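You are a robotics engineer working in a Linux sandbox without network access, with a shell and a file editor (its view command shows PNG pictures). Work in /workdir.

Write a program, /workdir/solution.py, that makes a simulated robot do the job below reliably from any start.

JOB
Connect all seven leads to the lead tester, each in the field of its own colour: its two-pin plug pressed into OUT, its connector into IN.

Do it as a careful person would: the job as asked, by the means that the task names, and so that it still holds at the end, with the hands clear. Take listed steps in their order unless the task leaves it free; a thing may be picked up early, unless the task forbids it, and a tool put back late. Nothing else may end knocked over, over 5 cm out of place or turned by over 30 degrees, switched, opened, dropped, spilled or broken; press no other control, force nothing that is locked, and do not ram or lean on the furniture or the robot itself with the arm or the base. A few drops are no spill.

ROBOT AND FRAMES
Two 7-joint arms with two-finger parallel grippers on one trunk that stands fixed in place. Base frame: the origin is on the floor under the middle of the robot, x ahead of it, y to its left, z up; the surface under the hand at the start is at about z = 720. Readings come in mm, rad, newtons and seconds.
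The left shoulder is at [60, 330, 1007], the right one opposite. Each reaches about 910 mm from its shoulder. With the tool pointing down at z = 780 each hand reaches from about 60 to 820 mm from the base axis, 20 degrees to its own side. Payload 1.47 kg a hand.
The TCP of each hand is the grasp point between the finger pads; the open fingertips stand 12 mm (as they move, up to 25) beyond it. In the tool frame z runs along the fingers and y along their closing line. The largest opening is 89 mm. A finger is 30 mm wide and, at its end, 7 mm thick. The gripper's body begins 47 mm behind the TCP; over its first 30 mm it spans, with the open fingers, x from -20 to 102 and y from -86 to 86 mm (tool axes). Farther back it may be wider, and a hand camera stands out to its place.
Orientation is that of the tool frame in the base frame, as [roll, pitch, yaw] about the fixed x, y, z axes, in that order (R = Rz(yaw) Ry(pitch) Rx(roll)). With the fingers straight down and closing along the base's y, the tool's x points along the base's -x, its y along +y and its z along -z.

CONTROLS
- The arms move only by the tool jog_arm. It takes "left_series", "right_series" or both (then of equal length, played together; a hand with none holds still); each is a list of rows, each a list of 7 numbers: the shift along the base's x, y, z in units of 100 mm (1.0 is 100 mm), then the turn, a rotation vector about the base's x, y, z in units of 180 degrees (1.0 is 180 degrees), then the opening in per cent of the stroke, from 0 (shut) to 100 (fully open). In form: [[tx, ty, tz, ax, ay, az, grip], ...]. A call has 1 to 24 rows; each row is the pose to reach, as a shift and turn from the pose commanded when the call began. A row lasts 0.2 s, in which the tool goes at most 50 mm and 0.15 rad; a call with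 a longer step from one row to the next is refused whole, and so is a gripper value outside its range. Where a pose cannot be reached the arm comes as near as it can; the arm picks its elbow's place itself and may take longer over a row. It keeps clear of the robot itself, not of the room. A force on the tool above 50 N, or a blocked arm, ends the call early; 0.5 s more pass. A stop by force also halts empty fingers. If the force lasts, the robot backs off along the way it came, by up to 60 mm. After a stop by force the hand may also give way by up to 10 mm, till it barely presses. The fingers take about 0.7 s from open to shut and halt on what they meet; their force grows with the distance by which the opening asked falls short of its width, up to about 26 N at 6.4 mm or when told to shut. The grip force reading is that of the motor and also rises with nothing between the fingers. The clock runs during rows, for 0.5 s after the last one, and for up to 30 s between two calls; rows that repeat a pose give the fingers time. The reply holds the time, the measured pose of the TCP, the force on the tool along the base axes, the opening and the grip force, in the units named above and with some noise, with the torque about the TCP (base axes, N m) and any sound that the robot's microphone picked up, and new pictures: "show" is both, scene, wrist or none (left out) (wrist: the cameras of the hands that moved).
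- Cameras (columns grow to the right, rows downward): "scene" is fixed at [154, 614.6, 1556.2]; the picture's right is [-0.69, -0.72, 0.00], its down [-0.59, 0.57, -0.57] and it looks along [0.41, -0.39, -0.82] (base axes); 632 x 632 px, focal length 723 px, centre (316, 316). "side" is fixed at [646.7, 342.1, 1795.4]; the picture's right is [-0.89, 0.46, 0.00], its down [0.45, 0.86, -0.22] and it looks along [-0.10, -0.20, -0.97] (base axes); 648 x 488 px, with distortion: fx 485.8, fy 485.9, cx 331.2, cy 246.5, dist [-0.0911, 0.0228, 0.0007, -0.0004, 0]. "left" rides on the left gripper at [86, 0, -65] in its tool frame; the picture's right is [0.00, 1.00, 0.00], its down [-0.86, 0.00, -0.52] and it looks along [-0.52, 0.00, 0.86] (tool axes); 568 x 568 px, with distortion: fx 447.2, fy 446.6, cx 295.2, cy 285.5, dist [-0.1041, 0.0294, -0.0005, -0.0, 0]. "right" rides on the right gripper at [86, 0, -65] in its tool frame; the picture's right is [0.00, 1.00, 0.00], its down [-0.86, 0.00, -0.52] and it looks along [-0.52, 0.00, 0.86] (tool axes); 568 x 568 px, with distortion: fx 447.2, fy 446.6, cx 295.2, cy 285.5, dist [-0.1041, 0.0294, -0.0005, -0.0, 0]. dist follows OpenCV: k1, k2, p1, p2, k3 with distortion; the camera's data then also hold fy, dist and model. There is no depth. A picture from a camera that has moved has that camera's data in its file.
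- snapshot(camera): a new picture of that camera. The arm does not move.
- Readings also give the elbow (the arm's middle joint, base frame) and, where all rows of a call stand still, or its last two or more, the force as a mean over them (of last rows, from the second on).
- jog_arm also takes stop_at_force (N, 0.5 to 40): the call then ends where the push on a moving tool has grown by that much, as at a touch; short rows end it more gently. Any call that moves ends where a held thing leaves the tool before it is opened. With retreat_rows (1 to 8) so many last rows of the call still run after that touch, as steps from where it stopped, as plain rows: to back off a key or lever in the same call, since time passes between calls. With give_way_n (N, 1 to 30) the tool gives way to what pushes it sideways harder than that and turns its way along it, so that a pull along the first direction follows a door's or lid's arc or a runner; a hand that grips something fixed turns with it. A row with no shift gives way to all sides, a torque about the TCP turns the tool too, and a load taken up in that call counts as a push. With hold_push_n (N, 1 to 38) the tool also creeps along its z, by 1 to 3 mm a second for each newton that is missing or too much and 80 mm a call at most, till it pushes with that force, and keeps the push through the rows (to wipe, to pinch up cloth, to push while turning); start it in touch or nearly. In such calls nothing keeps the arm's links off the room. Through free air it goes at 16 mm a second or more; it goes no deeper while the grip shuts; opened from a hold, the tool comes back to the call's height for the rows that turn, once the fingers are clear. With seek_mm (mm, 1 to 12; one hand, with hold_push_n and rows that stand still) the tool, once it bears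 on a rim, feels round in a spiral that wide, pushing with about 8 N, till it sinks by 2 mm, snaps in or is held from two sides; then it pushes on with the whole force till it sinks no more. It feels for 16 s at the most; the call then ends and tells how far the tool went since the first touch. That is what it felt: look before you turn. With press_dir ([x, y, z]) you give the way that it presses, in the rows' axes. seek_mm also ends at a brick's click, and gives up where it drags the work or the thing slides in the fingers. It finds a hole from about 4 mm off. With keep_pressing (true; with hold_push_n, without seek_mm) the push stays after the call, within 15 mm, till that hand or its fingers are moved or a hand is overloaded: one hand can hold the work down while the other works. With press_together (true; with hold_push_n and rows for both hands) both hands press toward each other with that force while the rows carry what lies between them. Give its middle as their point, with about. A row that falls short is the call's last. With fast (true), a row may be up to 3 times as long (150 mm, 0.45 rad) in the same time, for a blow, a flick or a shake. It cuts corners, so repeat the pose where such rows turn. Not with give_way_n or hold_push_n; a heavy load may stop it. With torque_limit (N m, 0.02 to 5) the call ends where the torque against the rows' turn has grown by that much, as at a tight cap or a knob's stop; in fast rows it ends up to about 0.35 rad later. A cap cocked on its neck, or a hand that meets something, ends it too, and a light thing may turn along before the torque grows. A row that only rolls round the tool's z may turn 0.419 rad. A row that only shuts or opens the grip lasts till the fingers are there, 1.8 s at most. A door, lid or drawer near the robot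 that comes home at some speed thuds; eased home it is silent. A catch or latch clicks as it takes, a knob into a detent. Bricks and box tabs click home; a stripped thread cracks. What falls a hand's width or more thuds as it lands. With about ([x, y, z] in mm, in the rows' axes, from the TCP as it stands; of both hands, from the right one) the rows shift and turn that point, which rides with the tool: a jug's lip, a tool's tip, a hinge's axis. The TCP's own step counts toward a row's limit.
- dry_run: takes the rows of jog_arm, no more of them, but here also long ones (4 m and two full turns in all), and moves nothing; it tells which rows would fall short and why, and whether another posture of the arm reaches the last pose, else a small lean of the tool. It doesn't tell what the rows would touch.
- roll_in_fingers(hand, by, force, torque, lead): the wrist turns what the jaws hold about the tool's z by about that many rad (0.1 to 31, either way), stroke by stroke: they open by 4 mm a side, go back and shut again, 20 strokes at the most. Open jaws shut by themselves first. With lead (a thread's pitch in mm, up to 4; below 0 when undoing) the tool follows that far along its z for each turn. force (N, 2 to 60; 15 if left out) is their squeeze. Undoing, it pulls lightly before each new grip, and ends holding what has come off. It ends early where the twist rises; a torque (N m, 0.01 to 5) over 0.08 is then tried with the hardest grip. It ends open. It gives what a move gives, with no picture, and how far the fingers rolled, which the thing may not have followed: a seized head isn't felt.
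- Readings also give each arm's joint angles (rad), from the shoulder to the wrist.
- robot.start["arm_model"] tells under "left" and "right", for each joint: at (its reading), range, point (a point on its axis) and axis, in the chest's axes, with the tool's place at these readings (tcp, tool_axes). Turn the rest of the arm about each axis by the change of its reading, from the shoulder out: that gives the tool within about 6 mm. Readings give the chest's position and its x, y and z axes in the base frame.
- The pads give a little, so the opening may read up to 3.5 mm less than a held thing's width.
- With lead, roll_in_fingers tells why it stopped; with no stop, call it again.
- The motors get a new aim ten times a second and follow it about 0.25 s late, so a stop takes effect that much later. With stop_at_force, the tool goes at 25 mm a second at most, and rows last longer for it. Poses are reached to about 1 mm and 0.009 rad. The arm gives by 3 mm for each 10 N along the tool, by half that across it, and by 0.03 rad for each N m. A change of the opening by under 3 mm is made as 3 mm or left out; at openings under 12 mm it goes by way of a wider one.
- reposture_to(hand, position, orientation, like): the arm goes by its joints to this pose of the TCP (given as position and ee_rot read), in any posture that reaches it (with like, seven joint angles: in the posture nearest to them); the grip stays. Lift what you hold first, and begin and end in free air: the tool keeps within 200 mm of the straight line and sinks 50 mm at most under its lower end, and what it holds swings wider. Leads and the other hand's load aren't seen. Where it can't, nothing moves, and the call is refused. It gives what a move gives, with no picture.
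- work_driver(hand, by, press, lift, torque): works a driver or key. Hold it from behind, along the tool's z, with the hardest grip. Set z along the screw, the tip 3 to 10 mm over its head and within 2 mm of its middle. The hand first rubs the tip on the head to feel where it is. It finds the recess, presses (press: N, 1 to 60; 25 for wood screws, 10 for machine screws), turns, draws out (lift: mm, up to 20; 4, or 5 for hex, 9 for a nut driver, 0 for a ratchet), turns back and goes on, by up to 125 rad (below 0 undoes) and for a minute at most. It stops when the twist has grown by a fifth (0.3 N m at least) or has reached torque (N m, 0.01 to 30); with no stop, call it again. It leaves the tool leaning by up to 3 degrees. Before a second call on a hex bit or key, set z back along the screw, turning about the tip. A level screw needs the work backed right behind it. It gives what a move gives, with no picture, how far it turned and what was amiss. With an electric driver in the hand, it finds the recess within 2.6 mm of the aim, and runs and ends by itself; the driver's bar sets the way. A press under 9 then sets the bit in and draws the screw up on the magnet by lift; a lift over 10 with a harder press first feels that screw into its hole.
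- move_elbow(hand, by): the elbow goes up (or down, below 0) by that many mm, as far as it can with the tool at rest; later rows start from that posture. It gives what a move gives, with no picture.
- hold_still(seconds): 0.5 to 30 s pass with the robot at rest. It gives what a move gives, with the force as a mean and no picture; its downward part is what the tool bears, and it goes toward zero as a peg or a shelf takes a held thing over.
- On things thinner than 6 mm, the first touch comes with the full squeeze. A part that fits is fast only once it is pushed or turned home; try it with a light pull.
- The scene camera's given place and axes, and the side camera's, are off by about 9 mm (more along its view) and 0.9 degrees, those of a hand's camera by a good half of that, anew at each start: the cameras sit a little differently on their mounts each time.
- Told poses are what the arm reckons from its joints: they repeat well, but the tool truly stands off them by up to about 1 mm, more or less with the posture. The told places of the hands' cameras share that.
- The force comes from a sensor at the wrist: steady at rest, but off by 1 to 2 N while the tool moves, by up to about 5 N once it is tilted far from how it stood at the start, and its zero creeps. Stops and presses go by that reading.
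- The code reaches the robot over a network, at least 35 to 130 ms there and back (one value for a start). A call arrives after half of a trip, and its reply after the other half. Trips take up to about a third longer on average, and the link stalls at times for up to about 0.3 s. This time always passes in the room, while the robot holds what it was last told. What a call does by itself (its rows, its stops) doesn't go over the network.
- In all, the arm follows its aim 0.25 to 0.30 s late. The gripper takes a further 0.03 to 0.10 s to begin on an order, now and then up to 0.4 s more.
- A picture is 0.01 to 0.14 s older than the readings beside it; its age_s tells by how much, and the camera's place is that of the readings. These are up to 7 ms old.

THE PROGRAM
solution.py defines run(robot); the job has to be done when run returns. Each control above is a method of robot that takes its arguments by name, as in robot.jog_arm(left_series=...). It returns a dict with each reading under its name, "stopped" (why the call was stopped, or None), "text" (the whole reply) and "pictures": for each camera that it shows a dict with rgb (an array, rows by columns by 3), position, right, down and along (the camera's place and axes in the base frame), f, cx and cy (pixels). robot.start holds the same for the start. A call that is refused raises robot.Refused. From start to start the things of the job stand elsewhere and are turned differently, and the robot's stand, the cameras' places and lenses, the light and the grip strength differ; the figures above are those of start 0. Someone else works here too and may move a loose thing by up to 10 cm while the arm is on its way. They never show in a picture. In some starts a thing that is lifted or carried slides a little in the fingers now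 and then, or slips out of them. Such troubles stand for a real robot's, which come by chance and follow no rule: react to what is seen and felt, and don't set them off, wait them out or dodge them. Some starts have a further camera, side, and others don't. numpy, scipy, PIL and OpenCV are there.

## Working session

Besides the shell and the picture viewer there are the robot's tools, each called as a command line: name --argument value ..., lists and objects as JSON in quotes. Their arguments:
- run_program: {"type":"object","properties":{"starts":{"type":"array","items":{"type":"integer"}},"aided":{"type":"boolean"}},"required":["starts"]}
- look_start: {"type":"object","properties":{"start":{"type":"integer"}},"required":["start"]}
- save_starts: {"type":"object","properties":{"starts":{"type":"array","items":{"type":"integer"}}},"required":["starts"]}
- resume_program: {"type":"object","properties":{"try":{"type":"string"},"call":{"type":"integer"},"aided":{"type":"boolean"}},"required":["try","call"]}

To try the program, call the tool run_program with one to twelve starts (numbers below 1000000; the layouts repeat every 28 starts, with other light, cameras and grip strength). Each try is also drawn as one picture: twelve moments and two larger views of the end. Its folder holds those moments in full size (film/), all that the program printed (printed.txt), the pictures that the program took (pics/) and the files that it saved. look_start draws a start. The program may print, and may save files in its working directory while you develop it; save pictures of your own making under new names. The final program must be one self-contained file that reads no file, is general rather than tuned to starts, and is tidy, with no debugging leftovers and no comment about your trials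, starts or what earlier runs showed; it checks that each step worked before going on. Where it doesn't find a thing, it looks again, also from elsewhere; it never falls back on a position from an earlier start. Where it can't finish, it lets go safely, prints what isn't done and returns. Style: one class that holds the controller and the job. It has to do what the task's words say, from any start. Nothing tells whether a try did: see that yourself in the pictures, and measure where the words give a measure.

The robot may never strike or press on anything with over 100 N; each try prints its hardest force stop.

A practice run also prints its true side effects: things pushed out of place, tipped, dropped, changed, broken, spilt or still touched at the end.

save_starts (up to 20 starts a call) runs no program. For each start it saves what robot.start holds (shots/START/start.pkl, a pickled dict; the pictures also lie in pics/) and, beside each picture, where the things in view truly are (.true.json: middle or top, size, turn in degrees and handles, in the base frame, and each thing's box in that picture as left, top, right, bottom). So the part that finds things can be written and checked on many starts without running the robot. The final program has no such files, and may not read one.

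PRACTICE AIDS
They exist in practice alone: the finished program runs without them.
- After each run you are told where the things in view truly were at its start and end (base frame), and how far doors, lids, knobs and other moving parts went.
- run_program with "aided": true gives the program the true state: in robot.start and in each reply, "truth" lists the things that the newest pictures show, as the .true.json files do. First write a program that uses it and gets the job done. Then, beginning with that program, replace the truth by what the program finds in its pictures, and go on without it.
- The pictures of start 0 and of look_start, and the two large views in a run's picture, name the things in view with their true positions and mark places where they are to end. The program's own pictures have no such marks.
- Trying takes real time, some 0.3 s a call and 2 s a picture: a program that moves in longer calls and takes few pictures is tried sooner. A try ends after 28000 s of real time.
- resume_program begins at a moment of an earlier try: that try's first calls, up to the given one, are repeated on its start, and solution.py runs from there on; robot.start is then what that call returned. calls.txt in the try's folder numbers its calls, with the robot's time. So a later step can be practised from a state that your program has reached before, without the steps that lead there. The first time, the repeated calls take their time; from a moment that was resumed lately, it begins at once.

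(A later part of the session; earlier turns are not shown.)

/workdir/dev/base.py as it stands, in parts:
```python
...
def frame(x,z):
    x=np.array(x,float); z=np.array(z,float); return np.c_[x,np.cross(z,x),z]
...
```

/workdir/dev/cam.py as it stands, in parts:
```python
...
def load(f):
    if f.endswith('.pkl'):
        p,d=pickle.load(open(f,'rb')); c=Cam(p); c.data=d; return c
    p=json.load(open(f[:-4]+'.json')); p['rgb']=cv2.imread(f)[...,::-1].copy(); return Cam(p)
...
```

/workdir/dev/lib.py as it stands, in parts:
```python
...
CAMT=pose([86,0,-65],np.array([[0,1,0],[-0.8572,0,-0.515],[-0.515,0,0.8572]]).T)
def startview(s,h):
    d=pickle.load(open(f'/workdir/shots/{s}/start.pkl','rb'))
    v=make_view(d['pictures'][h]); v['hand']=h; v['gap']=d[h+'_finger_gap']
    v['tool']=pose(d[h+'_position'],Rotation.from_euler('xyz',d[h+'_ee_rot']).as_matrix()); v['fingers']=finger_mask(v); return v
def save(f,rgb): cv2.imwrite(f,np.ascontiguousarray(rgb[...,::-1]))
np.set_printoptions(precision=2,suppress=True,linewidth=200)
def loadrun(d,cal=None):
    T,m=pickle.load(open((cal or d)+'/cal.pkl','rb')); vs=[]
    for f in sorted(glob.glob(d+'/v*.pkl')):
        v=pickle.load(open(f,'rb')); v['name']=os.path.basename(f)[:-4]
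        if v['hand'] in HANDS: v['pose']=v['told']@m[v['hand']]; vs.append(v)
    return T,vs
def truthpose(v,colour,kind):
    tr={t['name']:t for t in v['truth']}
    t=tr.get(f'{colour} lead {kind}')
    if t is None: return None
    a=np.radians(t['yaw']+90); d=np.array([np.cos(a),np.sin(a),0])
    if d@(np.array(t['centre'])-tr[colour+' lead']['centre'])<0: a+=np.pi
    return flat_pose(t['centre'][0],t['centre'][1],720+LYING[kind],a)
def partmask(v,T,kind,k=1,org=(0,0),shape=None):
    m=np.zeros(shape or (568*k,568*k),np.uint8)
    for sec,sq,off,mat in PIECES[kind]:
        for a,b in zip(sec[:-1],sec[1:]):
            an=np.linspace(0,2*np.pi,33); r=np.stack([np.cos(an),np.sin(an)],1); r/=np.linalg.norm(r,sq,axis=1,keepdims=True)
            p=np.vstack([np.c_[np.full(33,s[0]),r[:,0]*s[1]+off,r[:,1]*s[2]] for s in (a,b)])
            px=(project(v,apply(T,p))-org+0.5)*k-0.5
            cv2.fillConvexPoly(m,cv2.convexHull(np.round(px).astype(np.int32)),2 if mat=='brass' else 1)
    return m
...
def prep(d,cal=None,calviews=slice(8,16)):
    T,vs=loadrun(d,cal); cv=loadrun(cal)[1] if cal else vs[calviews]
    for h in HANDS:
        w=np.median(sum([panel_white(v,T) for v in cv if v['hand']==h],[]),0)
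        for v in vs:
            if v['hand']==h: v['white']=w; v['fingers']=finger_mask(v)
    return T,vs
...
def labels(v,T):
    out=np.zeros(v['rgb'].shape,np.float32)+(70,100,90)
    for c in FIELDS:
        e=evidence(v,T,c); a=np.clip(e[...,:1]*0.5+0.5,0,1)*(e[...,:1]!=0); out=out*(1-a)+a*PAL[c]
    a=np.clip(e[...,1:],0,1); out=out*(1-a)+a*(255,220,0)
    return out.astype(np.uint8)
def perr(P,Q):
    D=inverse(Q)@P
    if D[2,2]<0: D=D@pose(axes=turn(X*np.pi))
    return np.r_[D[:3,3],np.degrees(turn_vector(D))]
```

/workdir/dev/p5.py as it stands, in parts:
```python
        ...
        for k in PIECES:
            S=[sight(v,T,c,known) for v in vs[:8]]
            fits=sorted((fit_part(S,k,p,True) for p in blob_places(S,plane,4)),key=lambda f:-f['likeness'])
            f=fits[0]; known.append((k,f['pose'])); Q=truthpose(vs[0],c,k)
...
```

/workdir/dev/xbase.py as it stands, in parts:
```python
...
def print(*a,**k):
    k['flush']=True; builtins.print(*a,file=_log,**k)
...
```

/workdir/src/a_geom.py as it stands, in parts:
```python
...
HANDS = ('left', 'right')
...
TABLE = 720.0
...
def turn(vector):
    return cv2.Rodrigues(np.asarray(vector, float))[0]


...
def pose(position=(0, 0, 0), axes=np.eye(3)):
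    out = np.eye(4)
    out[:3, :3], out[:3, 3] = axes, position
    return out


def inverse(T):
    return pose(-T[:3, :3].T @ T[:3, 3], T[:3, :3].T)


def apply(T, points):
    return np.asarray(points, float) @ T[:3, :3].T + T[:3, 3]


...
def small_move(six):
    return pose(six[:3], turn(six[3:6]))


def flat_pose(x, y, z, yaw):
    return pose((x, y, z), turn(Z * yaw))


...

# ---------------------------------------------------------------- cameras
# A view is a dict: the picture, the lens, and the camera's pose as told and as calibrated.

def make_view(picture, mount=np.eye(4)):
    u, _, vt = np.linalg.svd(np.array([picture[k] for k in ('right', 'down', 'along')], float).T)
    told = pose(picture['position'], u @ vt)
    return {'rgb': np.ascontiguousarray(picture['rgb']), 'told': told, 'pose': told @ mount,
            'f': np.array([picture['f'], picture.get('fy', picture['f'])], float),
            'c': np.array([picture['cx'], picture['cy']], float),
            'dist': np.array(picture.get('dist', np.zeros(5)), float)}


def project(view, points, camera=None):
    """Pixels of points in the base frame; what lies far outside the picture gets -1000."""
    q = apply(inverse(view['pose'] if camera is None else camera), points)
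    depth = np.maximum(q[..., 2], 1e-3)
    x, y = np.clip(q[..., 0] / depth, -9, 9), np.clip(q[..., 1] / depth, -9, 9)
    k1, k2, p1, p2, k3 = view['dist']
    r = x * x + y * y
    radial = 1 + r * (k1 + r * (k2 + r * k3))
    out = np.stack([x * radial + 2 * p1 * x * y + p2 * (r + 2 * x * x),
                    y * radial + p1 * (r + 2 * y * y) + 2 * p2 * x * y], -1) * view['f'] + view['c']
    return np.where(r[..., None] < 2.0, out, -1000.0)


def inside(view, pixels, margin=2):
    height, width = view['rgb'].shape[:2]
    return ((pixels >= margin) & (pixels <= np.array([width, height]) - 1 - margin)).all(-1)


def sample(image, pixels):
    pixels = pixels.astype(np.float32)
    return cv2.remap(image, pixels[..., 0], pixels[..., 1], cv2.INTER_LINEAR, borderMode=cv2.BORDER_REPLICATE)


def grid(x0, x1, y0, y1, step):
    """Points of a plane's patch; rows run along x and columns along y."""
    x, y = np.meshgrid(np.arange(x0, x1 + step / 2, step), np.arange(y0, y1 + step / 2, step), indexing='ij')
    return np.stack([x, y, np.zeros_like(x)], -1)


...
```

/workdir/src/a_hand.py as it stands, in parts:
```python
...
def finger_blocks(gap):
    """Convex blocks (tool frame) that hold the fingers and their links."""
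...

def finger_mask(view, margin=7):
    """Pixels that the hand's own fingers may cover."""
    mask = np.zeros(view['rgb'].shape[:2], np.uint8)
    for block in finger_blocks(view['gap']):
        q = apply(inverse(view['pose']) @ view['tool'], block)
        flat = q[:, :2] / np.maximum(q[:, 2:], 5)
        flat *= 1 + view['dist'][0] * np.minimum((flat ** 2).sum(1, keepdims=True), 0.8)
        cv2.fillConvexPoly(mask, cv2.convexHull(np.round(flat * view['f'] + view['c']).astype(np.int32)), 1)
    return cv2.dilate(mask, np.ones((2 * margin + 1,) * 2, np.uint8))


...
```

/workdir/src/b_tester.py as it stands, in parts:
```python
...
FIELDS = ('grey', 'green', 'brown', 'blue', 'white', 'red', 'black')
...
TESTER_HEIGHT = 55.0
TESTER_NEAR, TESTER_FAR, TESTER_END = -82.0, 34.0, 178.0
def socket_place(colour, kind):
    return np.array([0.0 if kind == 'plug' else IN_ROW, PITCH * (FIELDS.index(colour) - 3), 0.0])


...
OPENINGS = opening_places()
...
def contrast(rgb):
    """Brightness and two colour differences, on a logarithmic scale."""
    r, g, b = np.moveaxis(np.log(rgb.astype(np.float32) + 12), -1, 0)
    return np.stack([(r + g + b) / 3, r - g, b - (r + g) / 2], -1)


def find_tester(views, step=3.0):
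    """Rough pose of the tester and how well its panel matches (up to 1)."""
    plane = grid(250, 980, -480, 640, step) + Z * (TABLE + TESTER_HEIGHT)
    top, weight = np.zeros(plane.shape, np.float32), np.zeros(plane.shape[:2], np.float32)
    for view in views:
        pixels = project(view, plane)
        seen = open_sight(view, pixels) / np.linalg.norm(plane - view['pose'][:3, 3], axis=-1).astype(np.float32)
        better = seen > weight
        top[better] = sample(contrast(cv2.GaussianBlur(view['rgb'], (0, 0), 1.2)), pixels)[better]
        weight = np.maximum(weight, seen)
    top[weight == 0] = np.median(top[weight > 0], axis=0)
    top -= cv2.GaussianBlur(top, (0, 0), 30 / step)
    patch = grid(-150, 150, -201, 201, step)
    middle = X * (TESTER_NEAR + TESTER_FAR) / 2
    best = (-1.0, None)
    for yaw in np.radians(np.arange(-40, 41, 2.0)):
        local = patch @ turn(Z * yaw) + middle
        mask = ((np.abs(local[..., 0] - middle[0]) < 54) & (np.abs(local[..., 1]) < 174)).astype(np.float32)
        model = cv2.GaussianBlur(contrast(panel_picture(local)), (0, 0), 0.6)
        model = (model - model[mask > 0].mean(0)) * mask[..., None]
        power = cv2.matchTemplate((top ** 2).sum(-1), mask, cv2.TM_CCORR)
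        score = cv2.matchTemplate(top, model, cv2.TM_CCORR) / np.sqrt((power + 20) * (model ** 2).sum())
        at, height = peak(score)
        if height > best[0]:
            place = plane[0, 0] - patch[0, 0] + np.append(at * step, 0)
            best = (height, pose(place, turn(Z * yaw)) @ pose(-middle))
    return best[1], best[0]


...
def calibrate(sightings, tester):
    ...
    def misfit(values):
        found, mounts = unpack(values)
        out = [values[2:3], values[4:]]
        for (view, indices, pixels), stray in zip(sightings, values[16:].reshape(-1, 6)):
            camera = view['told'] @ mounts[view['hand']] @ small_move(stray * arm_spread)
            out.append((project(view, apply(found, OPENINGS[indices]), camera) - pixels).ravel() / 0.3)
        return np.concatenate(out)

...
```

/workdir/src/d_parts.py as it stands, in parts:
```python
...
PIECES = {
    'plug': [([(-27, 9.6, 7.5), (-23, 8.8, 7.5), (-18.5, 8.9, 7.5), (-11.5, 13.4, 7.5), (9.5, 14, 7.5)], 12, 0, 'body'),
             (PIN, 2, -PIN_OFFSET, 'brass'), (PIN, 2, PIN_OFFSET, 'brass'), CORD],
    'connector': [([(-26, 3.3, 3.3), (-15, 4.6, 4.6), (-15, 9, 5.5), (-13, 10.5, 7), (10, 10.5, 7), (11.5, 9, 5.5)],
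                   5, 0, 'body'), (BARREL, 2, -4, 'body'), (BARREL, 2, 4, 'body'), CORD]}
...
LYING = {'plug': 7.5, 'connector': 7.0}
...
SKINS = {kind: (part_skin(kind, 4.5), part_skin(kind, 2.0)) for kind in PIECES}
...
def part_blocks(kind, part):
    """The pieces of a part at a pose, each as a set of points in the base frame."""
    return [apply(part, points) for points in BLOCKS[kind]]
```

View /workdir/view/a.png

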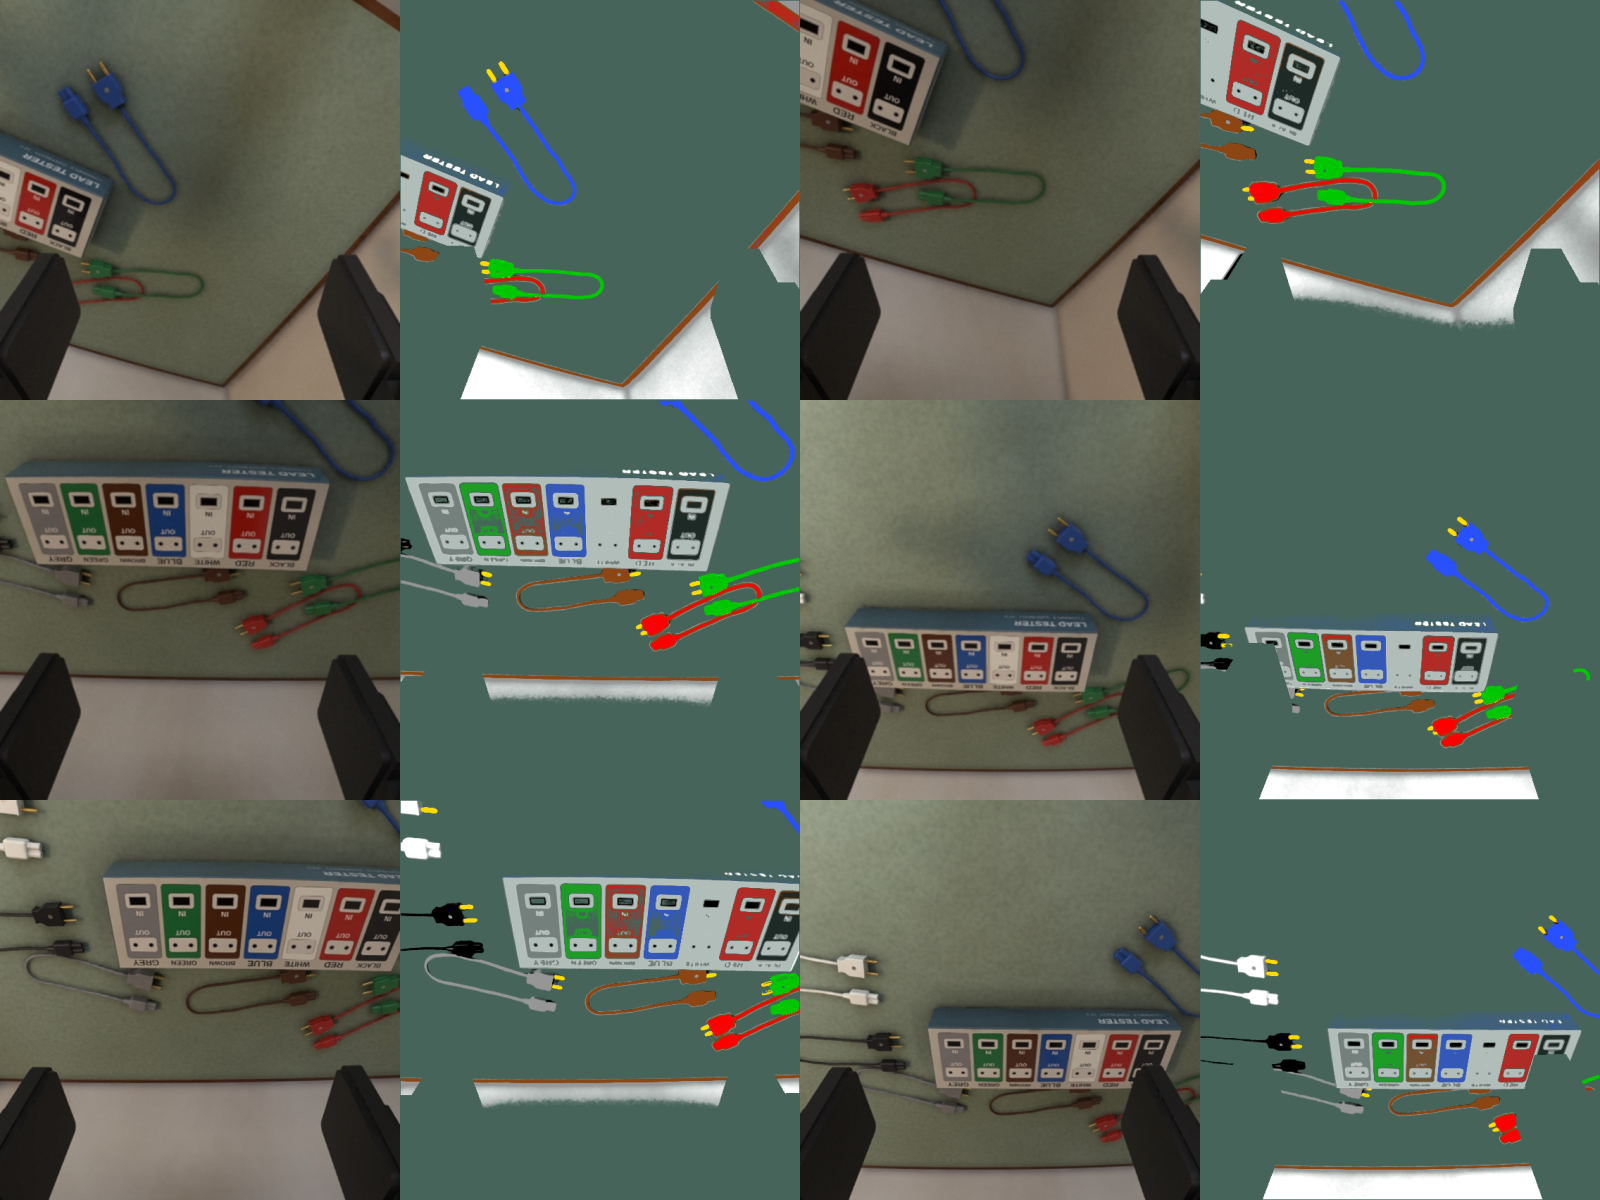

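```bash
cd /workdir && python3 - <<'E'
s=open('src/a_geom.py').read()
a=s.index("# ---------------------------------------------------------------- cameras"); b=s.index("def sample(")
s=s[:a]+'''# ---------------------------------------------------------------- cameras
# A view is a dict: a hand camera's picture freed of distortion, the camera's pose as told and as calibrated,
# and the mask of the pixels that are blind (outside the picture or on the fingers).

SIZE, FOCUS = 640, 447.0
LENS = np.array([[FOCUS, 0, SIZE / 2], [0, FOCUS, SIZE / 2], [0, 0, 1]])
RAYS = (np.stack([*np.meshgrid(np.arange(SIZE), np.arange(SIZE)), np.ones((SIZE, SIZE))], -1)
        @ np.linalg.inv(LENS).T).astype(np.float32)
CAMERA = np.array([86.0, 0.0, -65.0])


def make_view(picture, hand, tool, gap, mount):
    u, _, vt = np.linalg.svd(np.array([picture[k] for k in ('right', 'down', 'along')], float).T)
    lens = np.array([[picture['f'], 0, picture['cx']], [0, picture.get('fy', picture['f']), picture['cy']], [0, 0, 1]])
    places = cv2.initUndistortRectifyMap(lens, np.array(picture.get('dist', np.zeros(5)), float), None, LENS,
                                         (SIZE, SIZE), cv2.CV_32FC2)[0]
    rgb = np.ascontiguousarray(picture['rgb'])
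    view = {'rgb': cv2.remap(rgb, places, None, cv2.INTER_CUBIC, borderMode=cv2.BORDER_REPLICATE),
            'outside': ((places < 1) | (places > np.array(rgb.shape[1::-1]) - 2)).any(-1),
            'told': pose(picture['position'], u @ vt), 'hand': hand, 'tool': tool, 'gap': gap}
    return mounted(view, mount)


def mounted(view, mount):
    """Sets the camera's pose, and what follows from it, for a correction of its mount."""
    view['pose'] = view['told'] @ mount
    fingers = covered(view, *(apply(view['tool'], block) for block in finger_blocks(view['gap'])))
    view['blind'] = cv2.dilate(fingers, np.ones((11, 11), np.uint8)) | view['outside']
    view['blind'][[0, -1]] = view['blind'][:, [0, -1]] = 1
    return view


def project(camera, points):
    q = apply(inverse(camera), points)
    return np.clip(q[..., :2] / np.maximum(q[..., 2:], 5.0), -9, 9) * FOCUS + SIZE / 2


def covered(view, *bodies):
    """Mask of the pixels that show these convex bodies (each a set of points in the base frame)."""
    mask = np.zeros((SIZE, SIZE), np.uint8)
    for points in bodies:
        cv2.fillConvexPoly(mask, cv2.convexHull(np.round(project(view['pose'], points)).astype(np.int32)), 1)
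    return mask


def open_sight(view, pixels):
    return sample(view['blind'], pixels) == 0


'''+s[b:]
open('src/a_geom.py','w').write(s)
s=open('src/a_hand.py').read()
s=s[:s.index("def finger_mask")].rstrip()+'\n'
open('src/a_hand.py','w').write(s)
s=open('src/b_tester.py').read()
s=s.replace("project(view, apply(found, OPENINGS[indices]), camera)","project(camera, apply(found, OPENINGS[indices]))")
s=s.replace("project(view, ","project(view['pose'], ")
open('src/b_tester.py','w').write(s)
E
cat > src/e_see.py <<'E'


# ---------------------------------------------------------------- seeing the leads
# Colours are taken relative to the bare table beside them: mean contrast() and the spread of its brightness.

TABLE_TINT = np.array([-0.45, -0.10, -0.01])
TINTS = {'grey': (-0.05, 0.10, 0.08, 0.20), 'green': (-0.45, -0.42, -0.08, 0.22), 'brown': (-0.55, 0.36, -0.22, 0.22),
         'blue': (-0.21, -0.25, 0.70, 0.22), 'white': (0.52, 0.08, 0.05, 0.16), 'red': (-0.37, 1.00, -0.46, 0.22),
         'black': (-0.85, 0.09, 0.08, 0.20), 'brass': (0.0, 0.24, -0.48, 0.35),
         'table': (0.0, 0.0, 0.0, 0.14), 'shadow': (-0.38, 0.0, 0.0, 0.22), 'sunlit': (0.35, 0.03, -0.07, 0.22),
         'casing': (-0.35, -0.16, 0.30, 0.30)}
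DAYLIGHT = np.array([0.0, -0.022, 0.06])


def panel_white(view, tester):
    """Samples of contrast() on the plain rim of the tester's top."""
    pixels = project(view['pose'], apply(tester, grid(-79, 28, -120, 120, 1)[::107, ::48]))
    return list(sample(contrast(view['rgb']), pixels)[open_sight(view, pixels)])


def cast_on_tester(view, tester):
    """For each pixel the depth at which it meets the tester (huge if it misses), and that point in its frame."""
    camera = (inverse(tester) @ view['pose']).astype(np.float32)
    rays = cv2.transform(RAYS, camera[:3, :3])
    rays[rays == 0] = 1e-9
    low, high = ((np.float32(corner) - camera[:3, 3]) / rays for corner in
                 ((TESTER_NEAR - 1, -TESTER_END - 1, -TESTER_HEIGHT), (TESTER_FAR + 1, TESTER_END + 1, 0)))
    enter, leave = np.minimum(low, high).max(-1), np.maximum(low, high).min(-1)
    depth = np.where((enter < leave) & (enter > 0), enter, np.float32(9999))
    return depth, camera[:3, 3] + rays * depth[..., None]


def table_shade(colours, bare, white):
    """The colour that the table has, or would have, at each pixel."""
    small, bare = (cv2.resize(a, None, fx=0.125, fy=0.125, interpolation=cv2.INTER_AREA)
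                   for a in (colours, bare.astype(np.float32)))
    shade = np.zeros_like(small) + (white + TABLE_TINT).astype(np.float32)
    for blur, spread in ((14, (0.5, 0.06, 0.1)), (7, (0.3, 0.04, 0.07)), (4, (0.18, 0.03, 0.05))):
        weight = (bare * np.exp(-0.5 * (((small - shade) / spread) ** 2).sum(-1))).astype(np.float32)[..., None]
        shade = ((cv2.GaussianBlur(small * weight, (0, 0), blur) + 0.01 * shade)
                 / (cv2.GaussianBlur(weight, (0, 0), blur)[..., None] + 0.01))
    return cv2.resize(shade, (SIZE, SIZE))


def unlikeness(tint, name):
    """Squared distance of each pixel's tint from a material's, in units of its spread."""
    *mean, spread = TINTS[name]
    hue = np.array([0, mean[1], mean[2]])
    cover = (np.diag([spread, 0.025, 0.03]) ** 2 + np.diag([0, 1, 1]) * (0.08 ** 2 * hue @ hue)
             + 0.05 * np.outer(hue, hue) + np.outer(DAYLIGHT, DAYLIGHT))
    whiten = np.linalg.cholesky(np.linalg.inv(cover)).T
    return cv2.transform(cv2.transform(tint, np.c_[whiten, -whiten @ mean]) ** 2, np.ones((1, 3)))


def classify(view, tester, white):
    """Adds to a view each pixel's material, how sure that is, and where the tester shows."""
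    smooth = cv2.GaussianBlur(view['rgb'].astype(np.float32), (0, 0), 0.9)
    colours = contrast(smooth)
    view['depth'], view['hit'] = cast_on_tester(view, tester)
    tint = colours - table_shade(colours, (view['blind'] == 0) & (view['depth'] > 9000), white)
    apart = {name: unlikeness(tint, name) for name in TINTS}
    apart['white'] -= np.clip((smooth[..., 1] - 205) / 3, 0, 8) * (tint[..., 0] > 0.15)
    table = np.stack([*apart.values(), np.full((SIZE, SIZE), 14, np.float32)])
    best, second = np.partition(table, 1, axis=0)[:2]
    view['evidence'] = {name: np.clip((np.where(apart[name] == best, second, best) - apart[name]) * 20, -100, 100)
                        .astype(np.int8) for name in (*FIELDS, 'brass')}
    view['bare'] = np.minimum(np.minimum(apart['table'], apart['shadow']), apart['sunlit']) == best
    return view


def sight(view, colour, known=()):
    """Two maps from -1 to 1 (0: can't tell): does a pixel show this lead's plastic, and does it show brass?

    Known parts, given as (kind, pose), are blanked out."""
    plastic, brass = (view['evidence'][name].astype(np.float32) / 100 for name in (colour, 'brass'))
    brass = np.maximum(brass, np.minimum(plastic, -0.01))
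    own_field = np.abs(view['hit'][..., 1] - socket_place(colour, 'plug')[1]) < 24
    alike = (view['depth'] < 9000) & (view['hit'][..., 2] > -4) & (own_field | (colour in ('white', 'grey')))
    maps = np.stack([np.where(alike, np.minimum(plastic, 0.1), plastic), brass], -1)
    for kind, part in known:
        maps[cv2.dilate(covered(view, *part_blocks(kind, part)), np.ones((5, 5), np.uint8)) > 0] = -0.3
    maps[view['blind'] > 0] = 0
    return {'view': view, 'maps': maps, 'matrix': LENS @ inverse(view['pose'])[:3], 'eye': view['pose'][:3, 3]}


def sights_of(sights, place):
    """The sights that show a place, less the pixels in which the tester stands before it."""
    out = []
    for s in sights:
        u, v, depth = s['matrix'] @ np.append(place, 1)
        if depth > 40 and -15 < min(u, v) / depth and max(u, v) / depth < SIZE + 15:
            out.append(dict(s, maps=s['maps'] * (s['view']['depth'] > depth - 25)[..., None], scale=FOCUS / depth))
    return out


def softened(sights, blur):
    return [dict(s, maps=cv2.GaussianBlur(s['maps'], (0, 0), blur * s['scale'])) for s in sights]


def look_up(maps, homogeneous):
    depth = np.maximum(homogeneous[..., 2, :], 1.0)
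    return cv2.remap(maps, homogeneous[..., 0, :] / depth, homogeneous[..., 1, :] / depth, cv2.INTER_LINEAR)


def pose_scores(sights, skin, poses):
    """The evidence (mm2) within the part's outline, summed over the sights, for each of many poses."""
    points, areas, brass = skin
    corners = np.vstack([points.T, np.ones(len(points))]).astype(np.float32)
    facets = np.vstack([areas.T, -(points * areas).sum(1)]).astype(np.float32)
    total = np.zeros(len(poses))
    for s in sights:
        eye = np.einsum('nji,nj->ni', poses[:, :3, :3], s['eye'] - poses[:, :3, 3])
        shown = np.maximum(np.c_[eye, np.ones(len(eye))].astype(np.float32) @ facets, 0)
        values = look_up(s['maps'], ((s['matrix'] @ poses).astype(np.float32).reshape(-1, 4) @ corners)
                         .reshape(len(poses), 3, -1))
        total += (shown * np.where(brass, 1.5 * values[..., 1], values[..., 0])).sum(1) / np.linalg.norm(eye, axis=1)
    lowest = (poses[:, 2].astype(np.float32) @ corners).min(1)
    return total - 8.0 * len(sights) * np.maximum(TABLE - 1 - lowest, 0) ** 2


def many_moves(sixes):
    out = np.tile(np.eye(4), (len(sixes), 1, 1))
    out[:, :3, :3], out[:, :3, 3] = Rotation.from_rotvec(sixes[:, 3:]).as_matrix(), sixes[:, :3]
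    return out


def climb(sights, skin, part, spread, rounds, count, stiffness=0.0):
    """Score and pose of the best fit near a pose, by a random search that narrows; spread is in the part's frame."""
    random = np.random.default_rng(0)
    mean, shape = np.zeros(6), np.eye(6)
    for _ in range(rounds):
        half = random.standard_normal((count // 2, 6)) @ np.linalg.cholesky(shape).T
        tries = mean + np.vstack([half, -half])
        scores = pose_scores(sights, skin, part @ many_moves(tries * spread)) - stiffness * (tries ** 2).sum(1)
        best = tries[np.argsort(-scores)[:count // 6]]
        shape = 0.3 * shape + 0.7 * (best - mean).T @ (best - mean) / len(best) + 1e-6 * np.eye(6)
        mean = best.mean(0)
    part = part @ small_move(mean * spread)
    return pose_scores(sights, skin, part[None])[0], part


def likeness(sights, kind, part):
    """How well a pose explains the pictures: up to 1, high where the outline is filled and stands free."""
    sums, counts = np.zeros(3), np.zeros(3)
    blocks = list(zip(part_blocks(kind, part), PIECES[kind]))
    for s in sights:
        body, pins = (covered(s['view'], *(block for block, piece in blocks if piece[3] == made_of)) > 0
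                      for made_of in ('plastic', 'brass'))
        away = cv2.distanceTransform((~(body | pins)).astype(np.uint8), cv2.DIST_L2, 3)
        ring = (away > 1.5 * s['scale']) & (away < 5 * s['scale'])
        for k, values in enumerate((s['maps'][body, 0], -s['maps'][ring, 0], s['maps'][pins & ~body, 1])):
            sums[k] += values.sum()
            counts[k] += np.count_nonzero(values)
    fill, free, pins = sums / (counts + 30)
    return min(fill, fill / 2 + free - 0.5) + (0.4 * min(pins - 0.3, 0) if kind == 'plug' else 0)


def lumps(sights, places, count):
    """Those of the places at which the sights show a lump of the lead's colour."""
    votes, seen = np.zeros(len(places)), np.zeros(len(places))
    corners = np.pad(np.vstack([places.T, np.ones(len(places))]), ((0, 0), (0, -len(places) % 1000)), mode='edge')
    for s in sights:
        known = (s['maps'][..., 0] != 0).astype(np.float32)
        scale = FOCUS / max(1.2 * (s['eye'][2] - TABLE), 180)
        inner, outer = (cv2.GaussianBlur(s['maps'][..., 0] + known, (0, 0), blur * scale) for blur in (3, 14))
        at = (s['matrix'] @ corners).astype(np.float32)
        lump, known, depth = look_up(np.stack([inner - 0.8 * outer, known, s['view']['depth']], -1),
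                                     at.reshape(3, -1, 1000).swapaxes(0, 1)).reshape(-1, 3)[:len(places)].T
        known = known * (depth > at[2, :len(places)] - 5)
        votes += lump * known
        seen += known
    votes, found = votes / (seen + 0.7), []
    while len(found) < count and votes.max() > 0.15:
        found.append(places[np.argmax(votes)])
        votes[np.linalg.norm(places - found[-1], axis=1) < 24] = 0
    return found


def fit_part(sights, kind, place, lying):
    """The best pose of a part near a place: lying flat on the table, or turned in any way."""
    sights = sights_of(sights, place)
    if lying:
        seeds = np.array([flat_pose(*place[:2], TABLE + LYING[kind], yaw) for yaw in np.radians(np.arange(0, 360, 10))])
    else:
        seeds = np.array([pose(place, axes) for axes in Rotation.random(700, random_state=0).as_matrix()])
    seeds = seeds @ pose(X * 4)
    freedom = np.array([1, 1, 0, 0, 0, 1]) if lying else np.ones(6)
    soft = softened(sights, 2.0)
    seeds = list(seeds[np.argsort(-pose_scores(soft, SKINS[kind][0], seeds))[:3 if lying else 9]])
    seeds += [part @ pose(-8 * X, turn(Z * np.pi)) for part in seeds[:2]]
    fits = [climb(soft, SKINS[kind][0], part, freedom * (3, 3, 3, 0.4, 0.2, 0.2), 5, 60) for part in seeds]
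    sharp = softened(sights, 0.8)
    fits = [climb(sharp, SKINS[kind][1], part, freedom * (1, 1, 1, 0.15, 0.06, 0.06), 5 if lying else 9, 72)
            for _, part in sorted(fits, key=lambda fit: -fit[0])[:2 if lying else 3]]
    score, part = max(fits, key=lambda fit: fit[0])
    return {'pose': part, 'score': score, 'lying': lying, 'likeness': likeness(sights, kind, part)}
E
sed -i "s/'body'/'plastic'/g" src/d_parts.py
python3 - <<'E'
s=open('dev/lib.py').read()
a=s.index("def startview"); b=s.index("def save(")
s=s[:a]+'''def startview(s,h):
    d=pickle.load(open(f'/workdir/shots/{s}/start.pkl','rb'))
    return make_view(d['pictures'][h],h,pose(d[h+'_position'],Rotation.from_euler('xyz',d[h+'_ee_rot']).as_matrix()),d[h+'_finger_gap'],np.eye(4))
def convert(v,m):
    if 'dist' not in v: return mounted(v,m)
    t=v['told']; p={'rgb':v['rgb'],'position':t[:3,3],'right':t[:3,0],'down':t[:3,1],'along':t[:3,2],'f':v['f'][0],'fy':v['f'][1],'cx':v['c'][0],'cy':v['c'][1],'dist':v['dist']}
    w=make_view(p,v['hand'],v['tool'],v['gap'],m); w['truth']=v.get('truth'); w['name']=v['name']; return w
'''+s[b:]
s=s.replace("if v['hand'] in HANDS: v['pose']=v['told']@m[v['hand']]; vs.append(v)","if v['hand'] in HANDS: vs.append(convert(v,m[v['hand']]))")
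s=s.replace("project(v,","project(v['pose'],").replace("568*k","640*k")
s=s.replace("v['white']=w; v['fingers']=finger_mask(v)","v['white']=w")
s=s.replace("e=evidence(v,T,c);","e=sight(cl(v,T),c)['maps'];")
s+='''
def cl(v,T): return v if 'evidence' in v else classify(v,T,v['white'])
'''
open('dev/lib.py','w').write(s)
s=open('dev/p5.py').read()
s=s.replace("sight(v,T,c,known)","sight(cl(v,T),c,known)").replace("blob_places","lumps")
open('dev/p5.py','w').write(s)
E
python3 dev/p5.py 11,27
cat > dev/p6.py <<'E'
import sys; sys.path.insert(0,'dev')
from lib import *
import time
for s in map(int,sys.argv[1].split(',')):
    T,vs=prep(f'runs/008_start{s}')
    for i,c in ((16,'blue'),(20,'red'),(22,'white'),(24,'black')):
        known=[]
        for k in PIECES:
            t=time.time(); Q=truthpose(vs[i],c,k)
            S=[sight(cl(v,T),c,known) for v in vs[i:i+2]]
            vox=(grid(-40,40,-40,40,4)[...,None,:]+Z*np.arange(0,60,4)[:,None]).reshape(-1,3)+Q[:3,3]+(2,1,0)
            p=lumps(S,vox,2)[0]
            f=fit_part(S,k,p,True); g=fit_part(S,k,p,False); known.append((k,f['pose']))
            print(s,c,k,(p-Q[:3,3]).round(),f"{f['likeness']:.2f} {f['score']:.0f}",perr(f['pose'],Q)[[0,1,5]].round(1),f"{g['likeness']:.2f} {g['score']:.0f}",perr(g['pose'],f['pose']).round(1),round(time.time()-t,1))
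E
python3 dev/p6.py 5,8,26,27
```

```text
11 grey plug [0.77 0.3  0.19 0.19] [ 720.96 -231.92]  2.3
11 grey connector [ 0.81  0.81 -0.32 -0.38] [ 772.77 -230.92]  3.1
11 green plug [0.76 0.35 0.27 0.27] [705.73 212.12]  1.0
11 green connector [ 0.74  0.73 -0.13 -0.14] [756.96 211.87]  2.0
11 brown plug [0.87 0.87 0.17 0.16] [707.69  85.38] [ 1.26  0.65 -0.78] 1.2
11 brown connector [ 0.88  0.87  0.01 -0.  ] [756.48  69.43] [ 0.98  1.84 -0.39] 2.0
11 blue plug [0.25 0.24 0.22 0.21] [484.69 330.81] [ -8.93  54.03 165.99] 0.8
11 blue connector [ 0.29  0.28  0.07 -0.32] [431.75 336.6 ] [-14.38 -50.78   3.54] 1.4
11 white plug [ 0.76  0.76 -0.07 -0.07] [ 412.15 -202.09] [ 0.9   0.18 -0.31] 0.7
11 white connector [ 0.72  0.69 -0.27 -0.43] [ 459.58 -222.36] [0.45 0.62 0.66] 1.4
11 red plug [0.87 0.35 0.08 0.04] [726.41 318.01] [-1.85  0.89  2.16] 1.1
11 red connector [ 0.77  0.77 -0.44 -0.44] [775.36 332.5 ] [-1.61 -0.26  0.46] 2.0
11 black plug [ 0.73  0.73 -0.07 -0.12] [ 601.83 -204.54] [ 1.44 -0.85 -0.77] 1.0
11 black connector [ 0.59  0.58 -0.55 -0.87] [ 653.2  -205.58] [ 1.41 -0.23  0.41] 2.0
27 grey plug [ 0.71  0.71 -0.01 -0.02] [ 715.78 -110.25]  1.9
27 grey connector [ 0.69  0.69 -0.13 -0.15] [ 765.06 -128.17]  2.6
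27 green plug [0.73 0.72 0.24 0.23] [729.55 253.71]  1.0
27 green connector [ 0.79  0.79 -0.17 -0.18] [778.05 285.87]  1.9
27 brown plug [0.66 0.66 0.17 0.17] [705.62 118.2 ] [-1.17 -1.38 -1.42] 1.0
27 brown connector [0.83 0.83 0.13 0.11] [756.17 128.35] [-1.88 -0.74 -0.44] 1.6
27 blue plug [ 0.13  0.12  0.1  -0.77] [459.61 145.97] [ 9.54 50.52 -5.53] 0.9
27 blue connector [ 0.2  -0.22 -0.27 -0.35] [429.33 189.69] [ -5.84 -51.57 169.59] 1.8
27 white plug [ 0.72  0.13  0.05 -0.01] [ 469.31 -225.15] [-2.08 -0.64  0.27] 0.7
27 white connector [ 0.76  0.75  0.71 -0.52] [ 520.04 -235.19] [-2.15 -0.38  0.59] 1.4
27 red plug [0.86 0.85 0.12 0.12] [821.11 173.07] [1.93 1.26 0.6 ] 0.9
27 red connector [ 0.78  0.78 -0.3  -0.45] [863.15 203.48] [1.61 1.52 0.52] 1.8
27 black plug [0.71 0.71 0.02 0.01] [ 604.78 -216.53] [-1.53 -0.78 -0.88] 1.0
27 black connector [ 0.67  0.66  0.66 -0.59] [ 657.24 -219.11] [-2.11 -1.24  0.6 ] 1.9
5 blue plug [10. -3.  4.] 0.85 1912 [-0.8  0.  -0.3] 0.85 1915 [-0.  -0.1  0.5  0.5 -0.4 -0. ] 0.6
5 blue connector [ -2. -19.   4.] 0.89 1710 [-0.2 -0.3 -0.5] 0.89 1720 [ 0.1  0.1 -0.6 -6.7  0.3  0.2] 0.3
5 red plug [ 42. -27.   4.] 0.16 706 [ -5.9  55.5 164.3] 0.20 946 [-16.4   4.4   8.1  24.2 -78.5 156.9] 0.6
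5 red connector [-38.   9.   0.] 0.30 1149 [  -4.9  -49.6 -167.7] 0.29 1254 [ 0.4  1.5  3.6  1.8 19.9 -9.2] 0.3
5 white plug [ 42. -31.   0.] 0.08 616 [ -7.3 -47.3 165.2] 0.46 862 [ 0.2  2.8  6.5 89.5  0.7 23.8] 0.6
5 white connector [-38.  21.   4.] 0.38 995 [  -3.3   53.9 -170.8] 0.40 1163 [  3.1   0.6  13.3   4.8  50.4 -10.1] 0.3
5 black plug [42. 37.  0.] -0.03 394 [  -4.4  -55.1 -165.3] 0.15 769 [ -16.8   -5.6   10.6  -26.8  -74.7 -148.2] 0.5
5 black connector [-38. -35.   0.] 0.33 1157 [-8.1 50.4 -3.2] 0.36 1229 [  0.9   0.9   2.3  -4.3 -12.5   4.3] 0.3
8 blue plug [-10.  -7.   0.] 0.88 1953 [ 0.1 -1.   0.5] 0.89 1983 [ 0.1 -0.  -1.2 -0.5  0.  -0. ] 0.5
8 blue connector [ -2. -19.   4.] 0.88 1691 [ 0.  -0.7  0.2] 0.90 1725 [ 0.2  0.5 -1.5 -1.8 -0.1  0.1] 0.3
8 red plug [42. 25.  4.] 0.04 588 [  -6.8   47.1 -162.1] 0.23 725 [-0.4  0.8  4.6 36.7 -9.   0.1] 0.5
8 red connector [-38. -19.   0.] 0.19 1222 [-11.  -51.2   3.1] 0.21 1230 [-0.4  1.9 -2.1 -0.1  2.2  2.9] 0.3
8 white plug [42. 25.  8.] 0.13 685 [  -8.6  -54.8 -164.7] 0.31 943 [ -15.4   -4.3   11.2  -31.7 -109.  -119.7] 0.6
8 white connector [-38. -19.   0.] 0.29 1254 [-12.4  51.5  -1.7] 0.29 1268 [ 0.3 -0.  -0.2  0.4 -6.3  0.6] 0.3
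8 black plug [  2. -23.   4.] 0.71 1638 [ 0.4 -0.2  0.2] 0.73 1668 [ 0.3  0.  -1.2  1.8 -1.2 -0.2] 0.5
8 black connector [-6. 17.  8.] 0.52 1081 [-0.2 -0.7 -0.4] 0.55 1127 [ 0.2 -0.6 -1.8  0.1 -0.   0.2] 0.3
26 blue plug [-6. -7.  4.] 0.81 1793 [-2.3  0.3  0.6] 0.86 1929 [-0.2 -0.1  3.5 -2.2 -0.  -0. ] 0.5
26 blue connector [ 10. -15.   4.] 0.83 1577 [-2.2  0.5  0.2] 0.86 1659 [-0.1 -0.6  2.4 -6.9  4.9  1.6] 0.3
26 red plug [42. 17. 12.] 0.17 727 [-11.4  57.7 163.5] 0.11 959 [-15.2   7.3  12.7  35.8 -53.5 150. ] 0.6
26 red connector [-30. -27.   4.] 0.23 1391 [-14.7 -49.9   1.1] 0.22 1205 [   4.2   -0.7    8.   -17.5  -33.4 -135.7] 0.3
26 white plug [10.  5.  4.] 0.22 847 [-14.    2.8 161.6] 0.83 1879 [ -15.4   -2.5    0.2    1.1   -2.8 -161.9] 0.5
26 white connector [ 6. 21.  0.] 0.80 1488 [0.2 0.3 0.1] 0.79 1495 [ 0.2 -0.1 -0.4  5.9  3.1 -1. ] 0.3
26 black plug [42.  1. 32.] -0.19 275 [ 11.4 -50.9   6.1] -0.11 419 [ -3.4   7.3  22.1  81.1 -23.6  50.2] 0.5
26 black connector [ -2. -39.   0.] -0.30 -523 [ -74.5   -4.  -172.2] -0.30 -335 [-12.5  -2.3   1.9 -69.5   3.9  -4.1] 0.3
27 blue plug [ 26. -19.  56.] 0.16 770 [  -2.6   48.6 -164.3] 0.51 977 [ -0.1   5.1  26.2  62.8 -41.1  29.5] 0.5
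27 blue connector [-38.  17.   4.] 0.27 1375 [-10.1 -50.5   0.3] 0.27 1389 [-0.2 -0.3  0.4 -2.1 -8.2 -1.3] 0.3
27 red plug [42. 13. 12.] 0.16 706 [ -7.9  54.2 164.8] 0.56 1226 [ -3.7  11.4  11.3  38.7 -12.2  45.5] 0.5
27 red connector [-30. -31.   0.] 0.26 1190 [  -3.1  -49.7 -162. ] 0.22 1319 [   2.2    2.1    5.7   33.2    9.  -160.7] 0.3
27 white plug [-10.   5.   4.] 0.85 1874 [-1.7  0.3 -0.2] 0.87 1898 [-0.2  0.1  1.9  2.2 -0.2  0. ] 0.5
27 white connector [ 2. 17.  4.] 0.84 1591 [-1.8  0.1  0.3] 0.84 1575 [ -0.2   0.2   1.3 -22.4  -0.   -0.4] 0.3
27 black plug [42. -3. 36.] -0.36 -64 [ -8.8 -48.7 163.6] -0.13 161 [-10.6  -5.   14.6 -64.4  31.9 115.8] 0.5
27 black connector [ -2. -39.   4.] -0.30 -531 [-3.6 -0.5 -1.9] -0.34 -410 [ -70.    -2.     3.1    3.6  106.5 -132. ] 0.3
```

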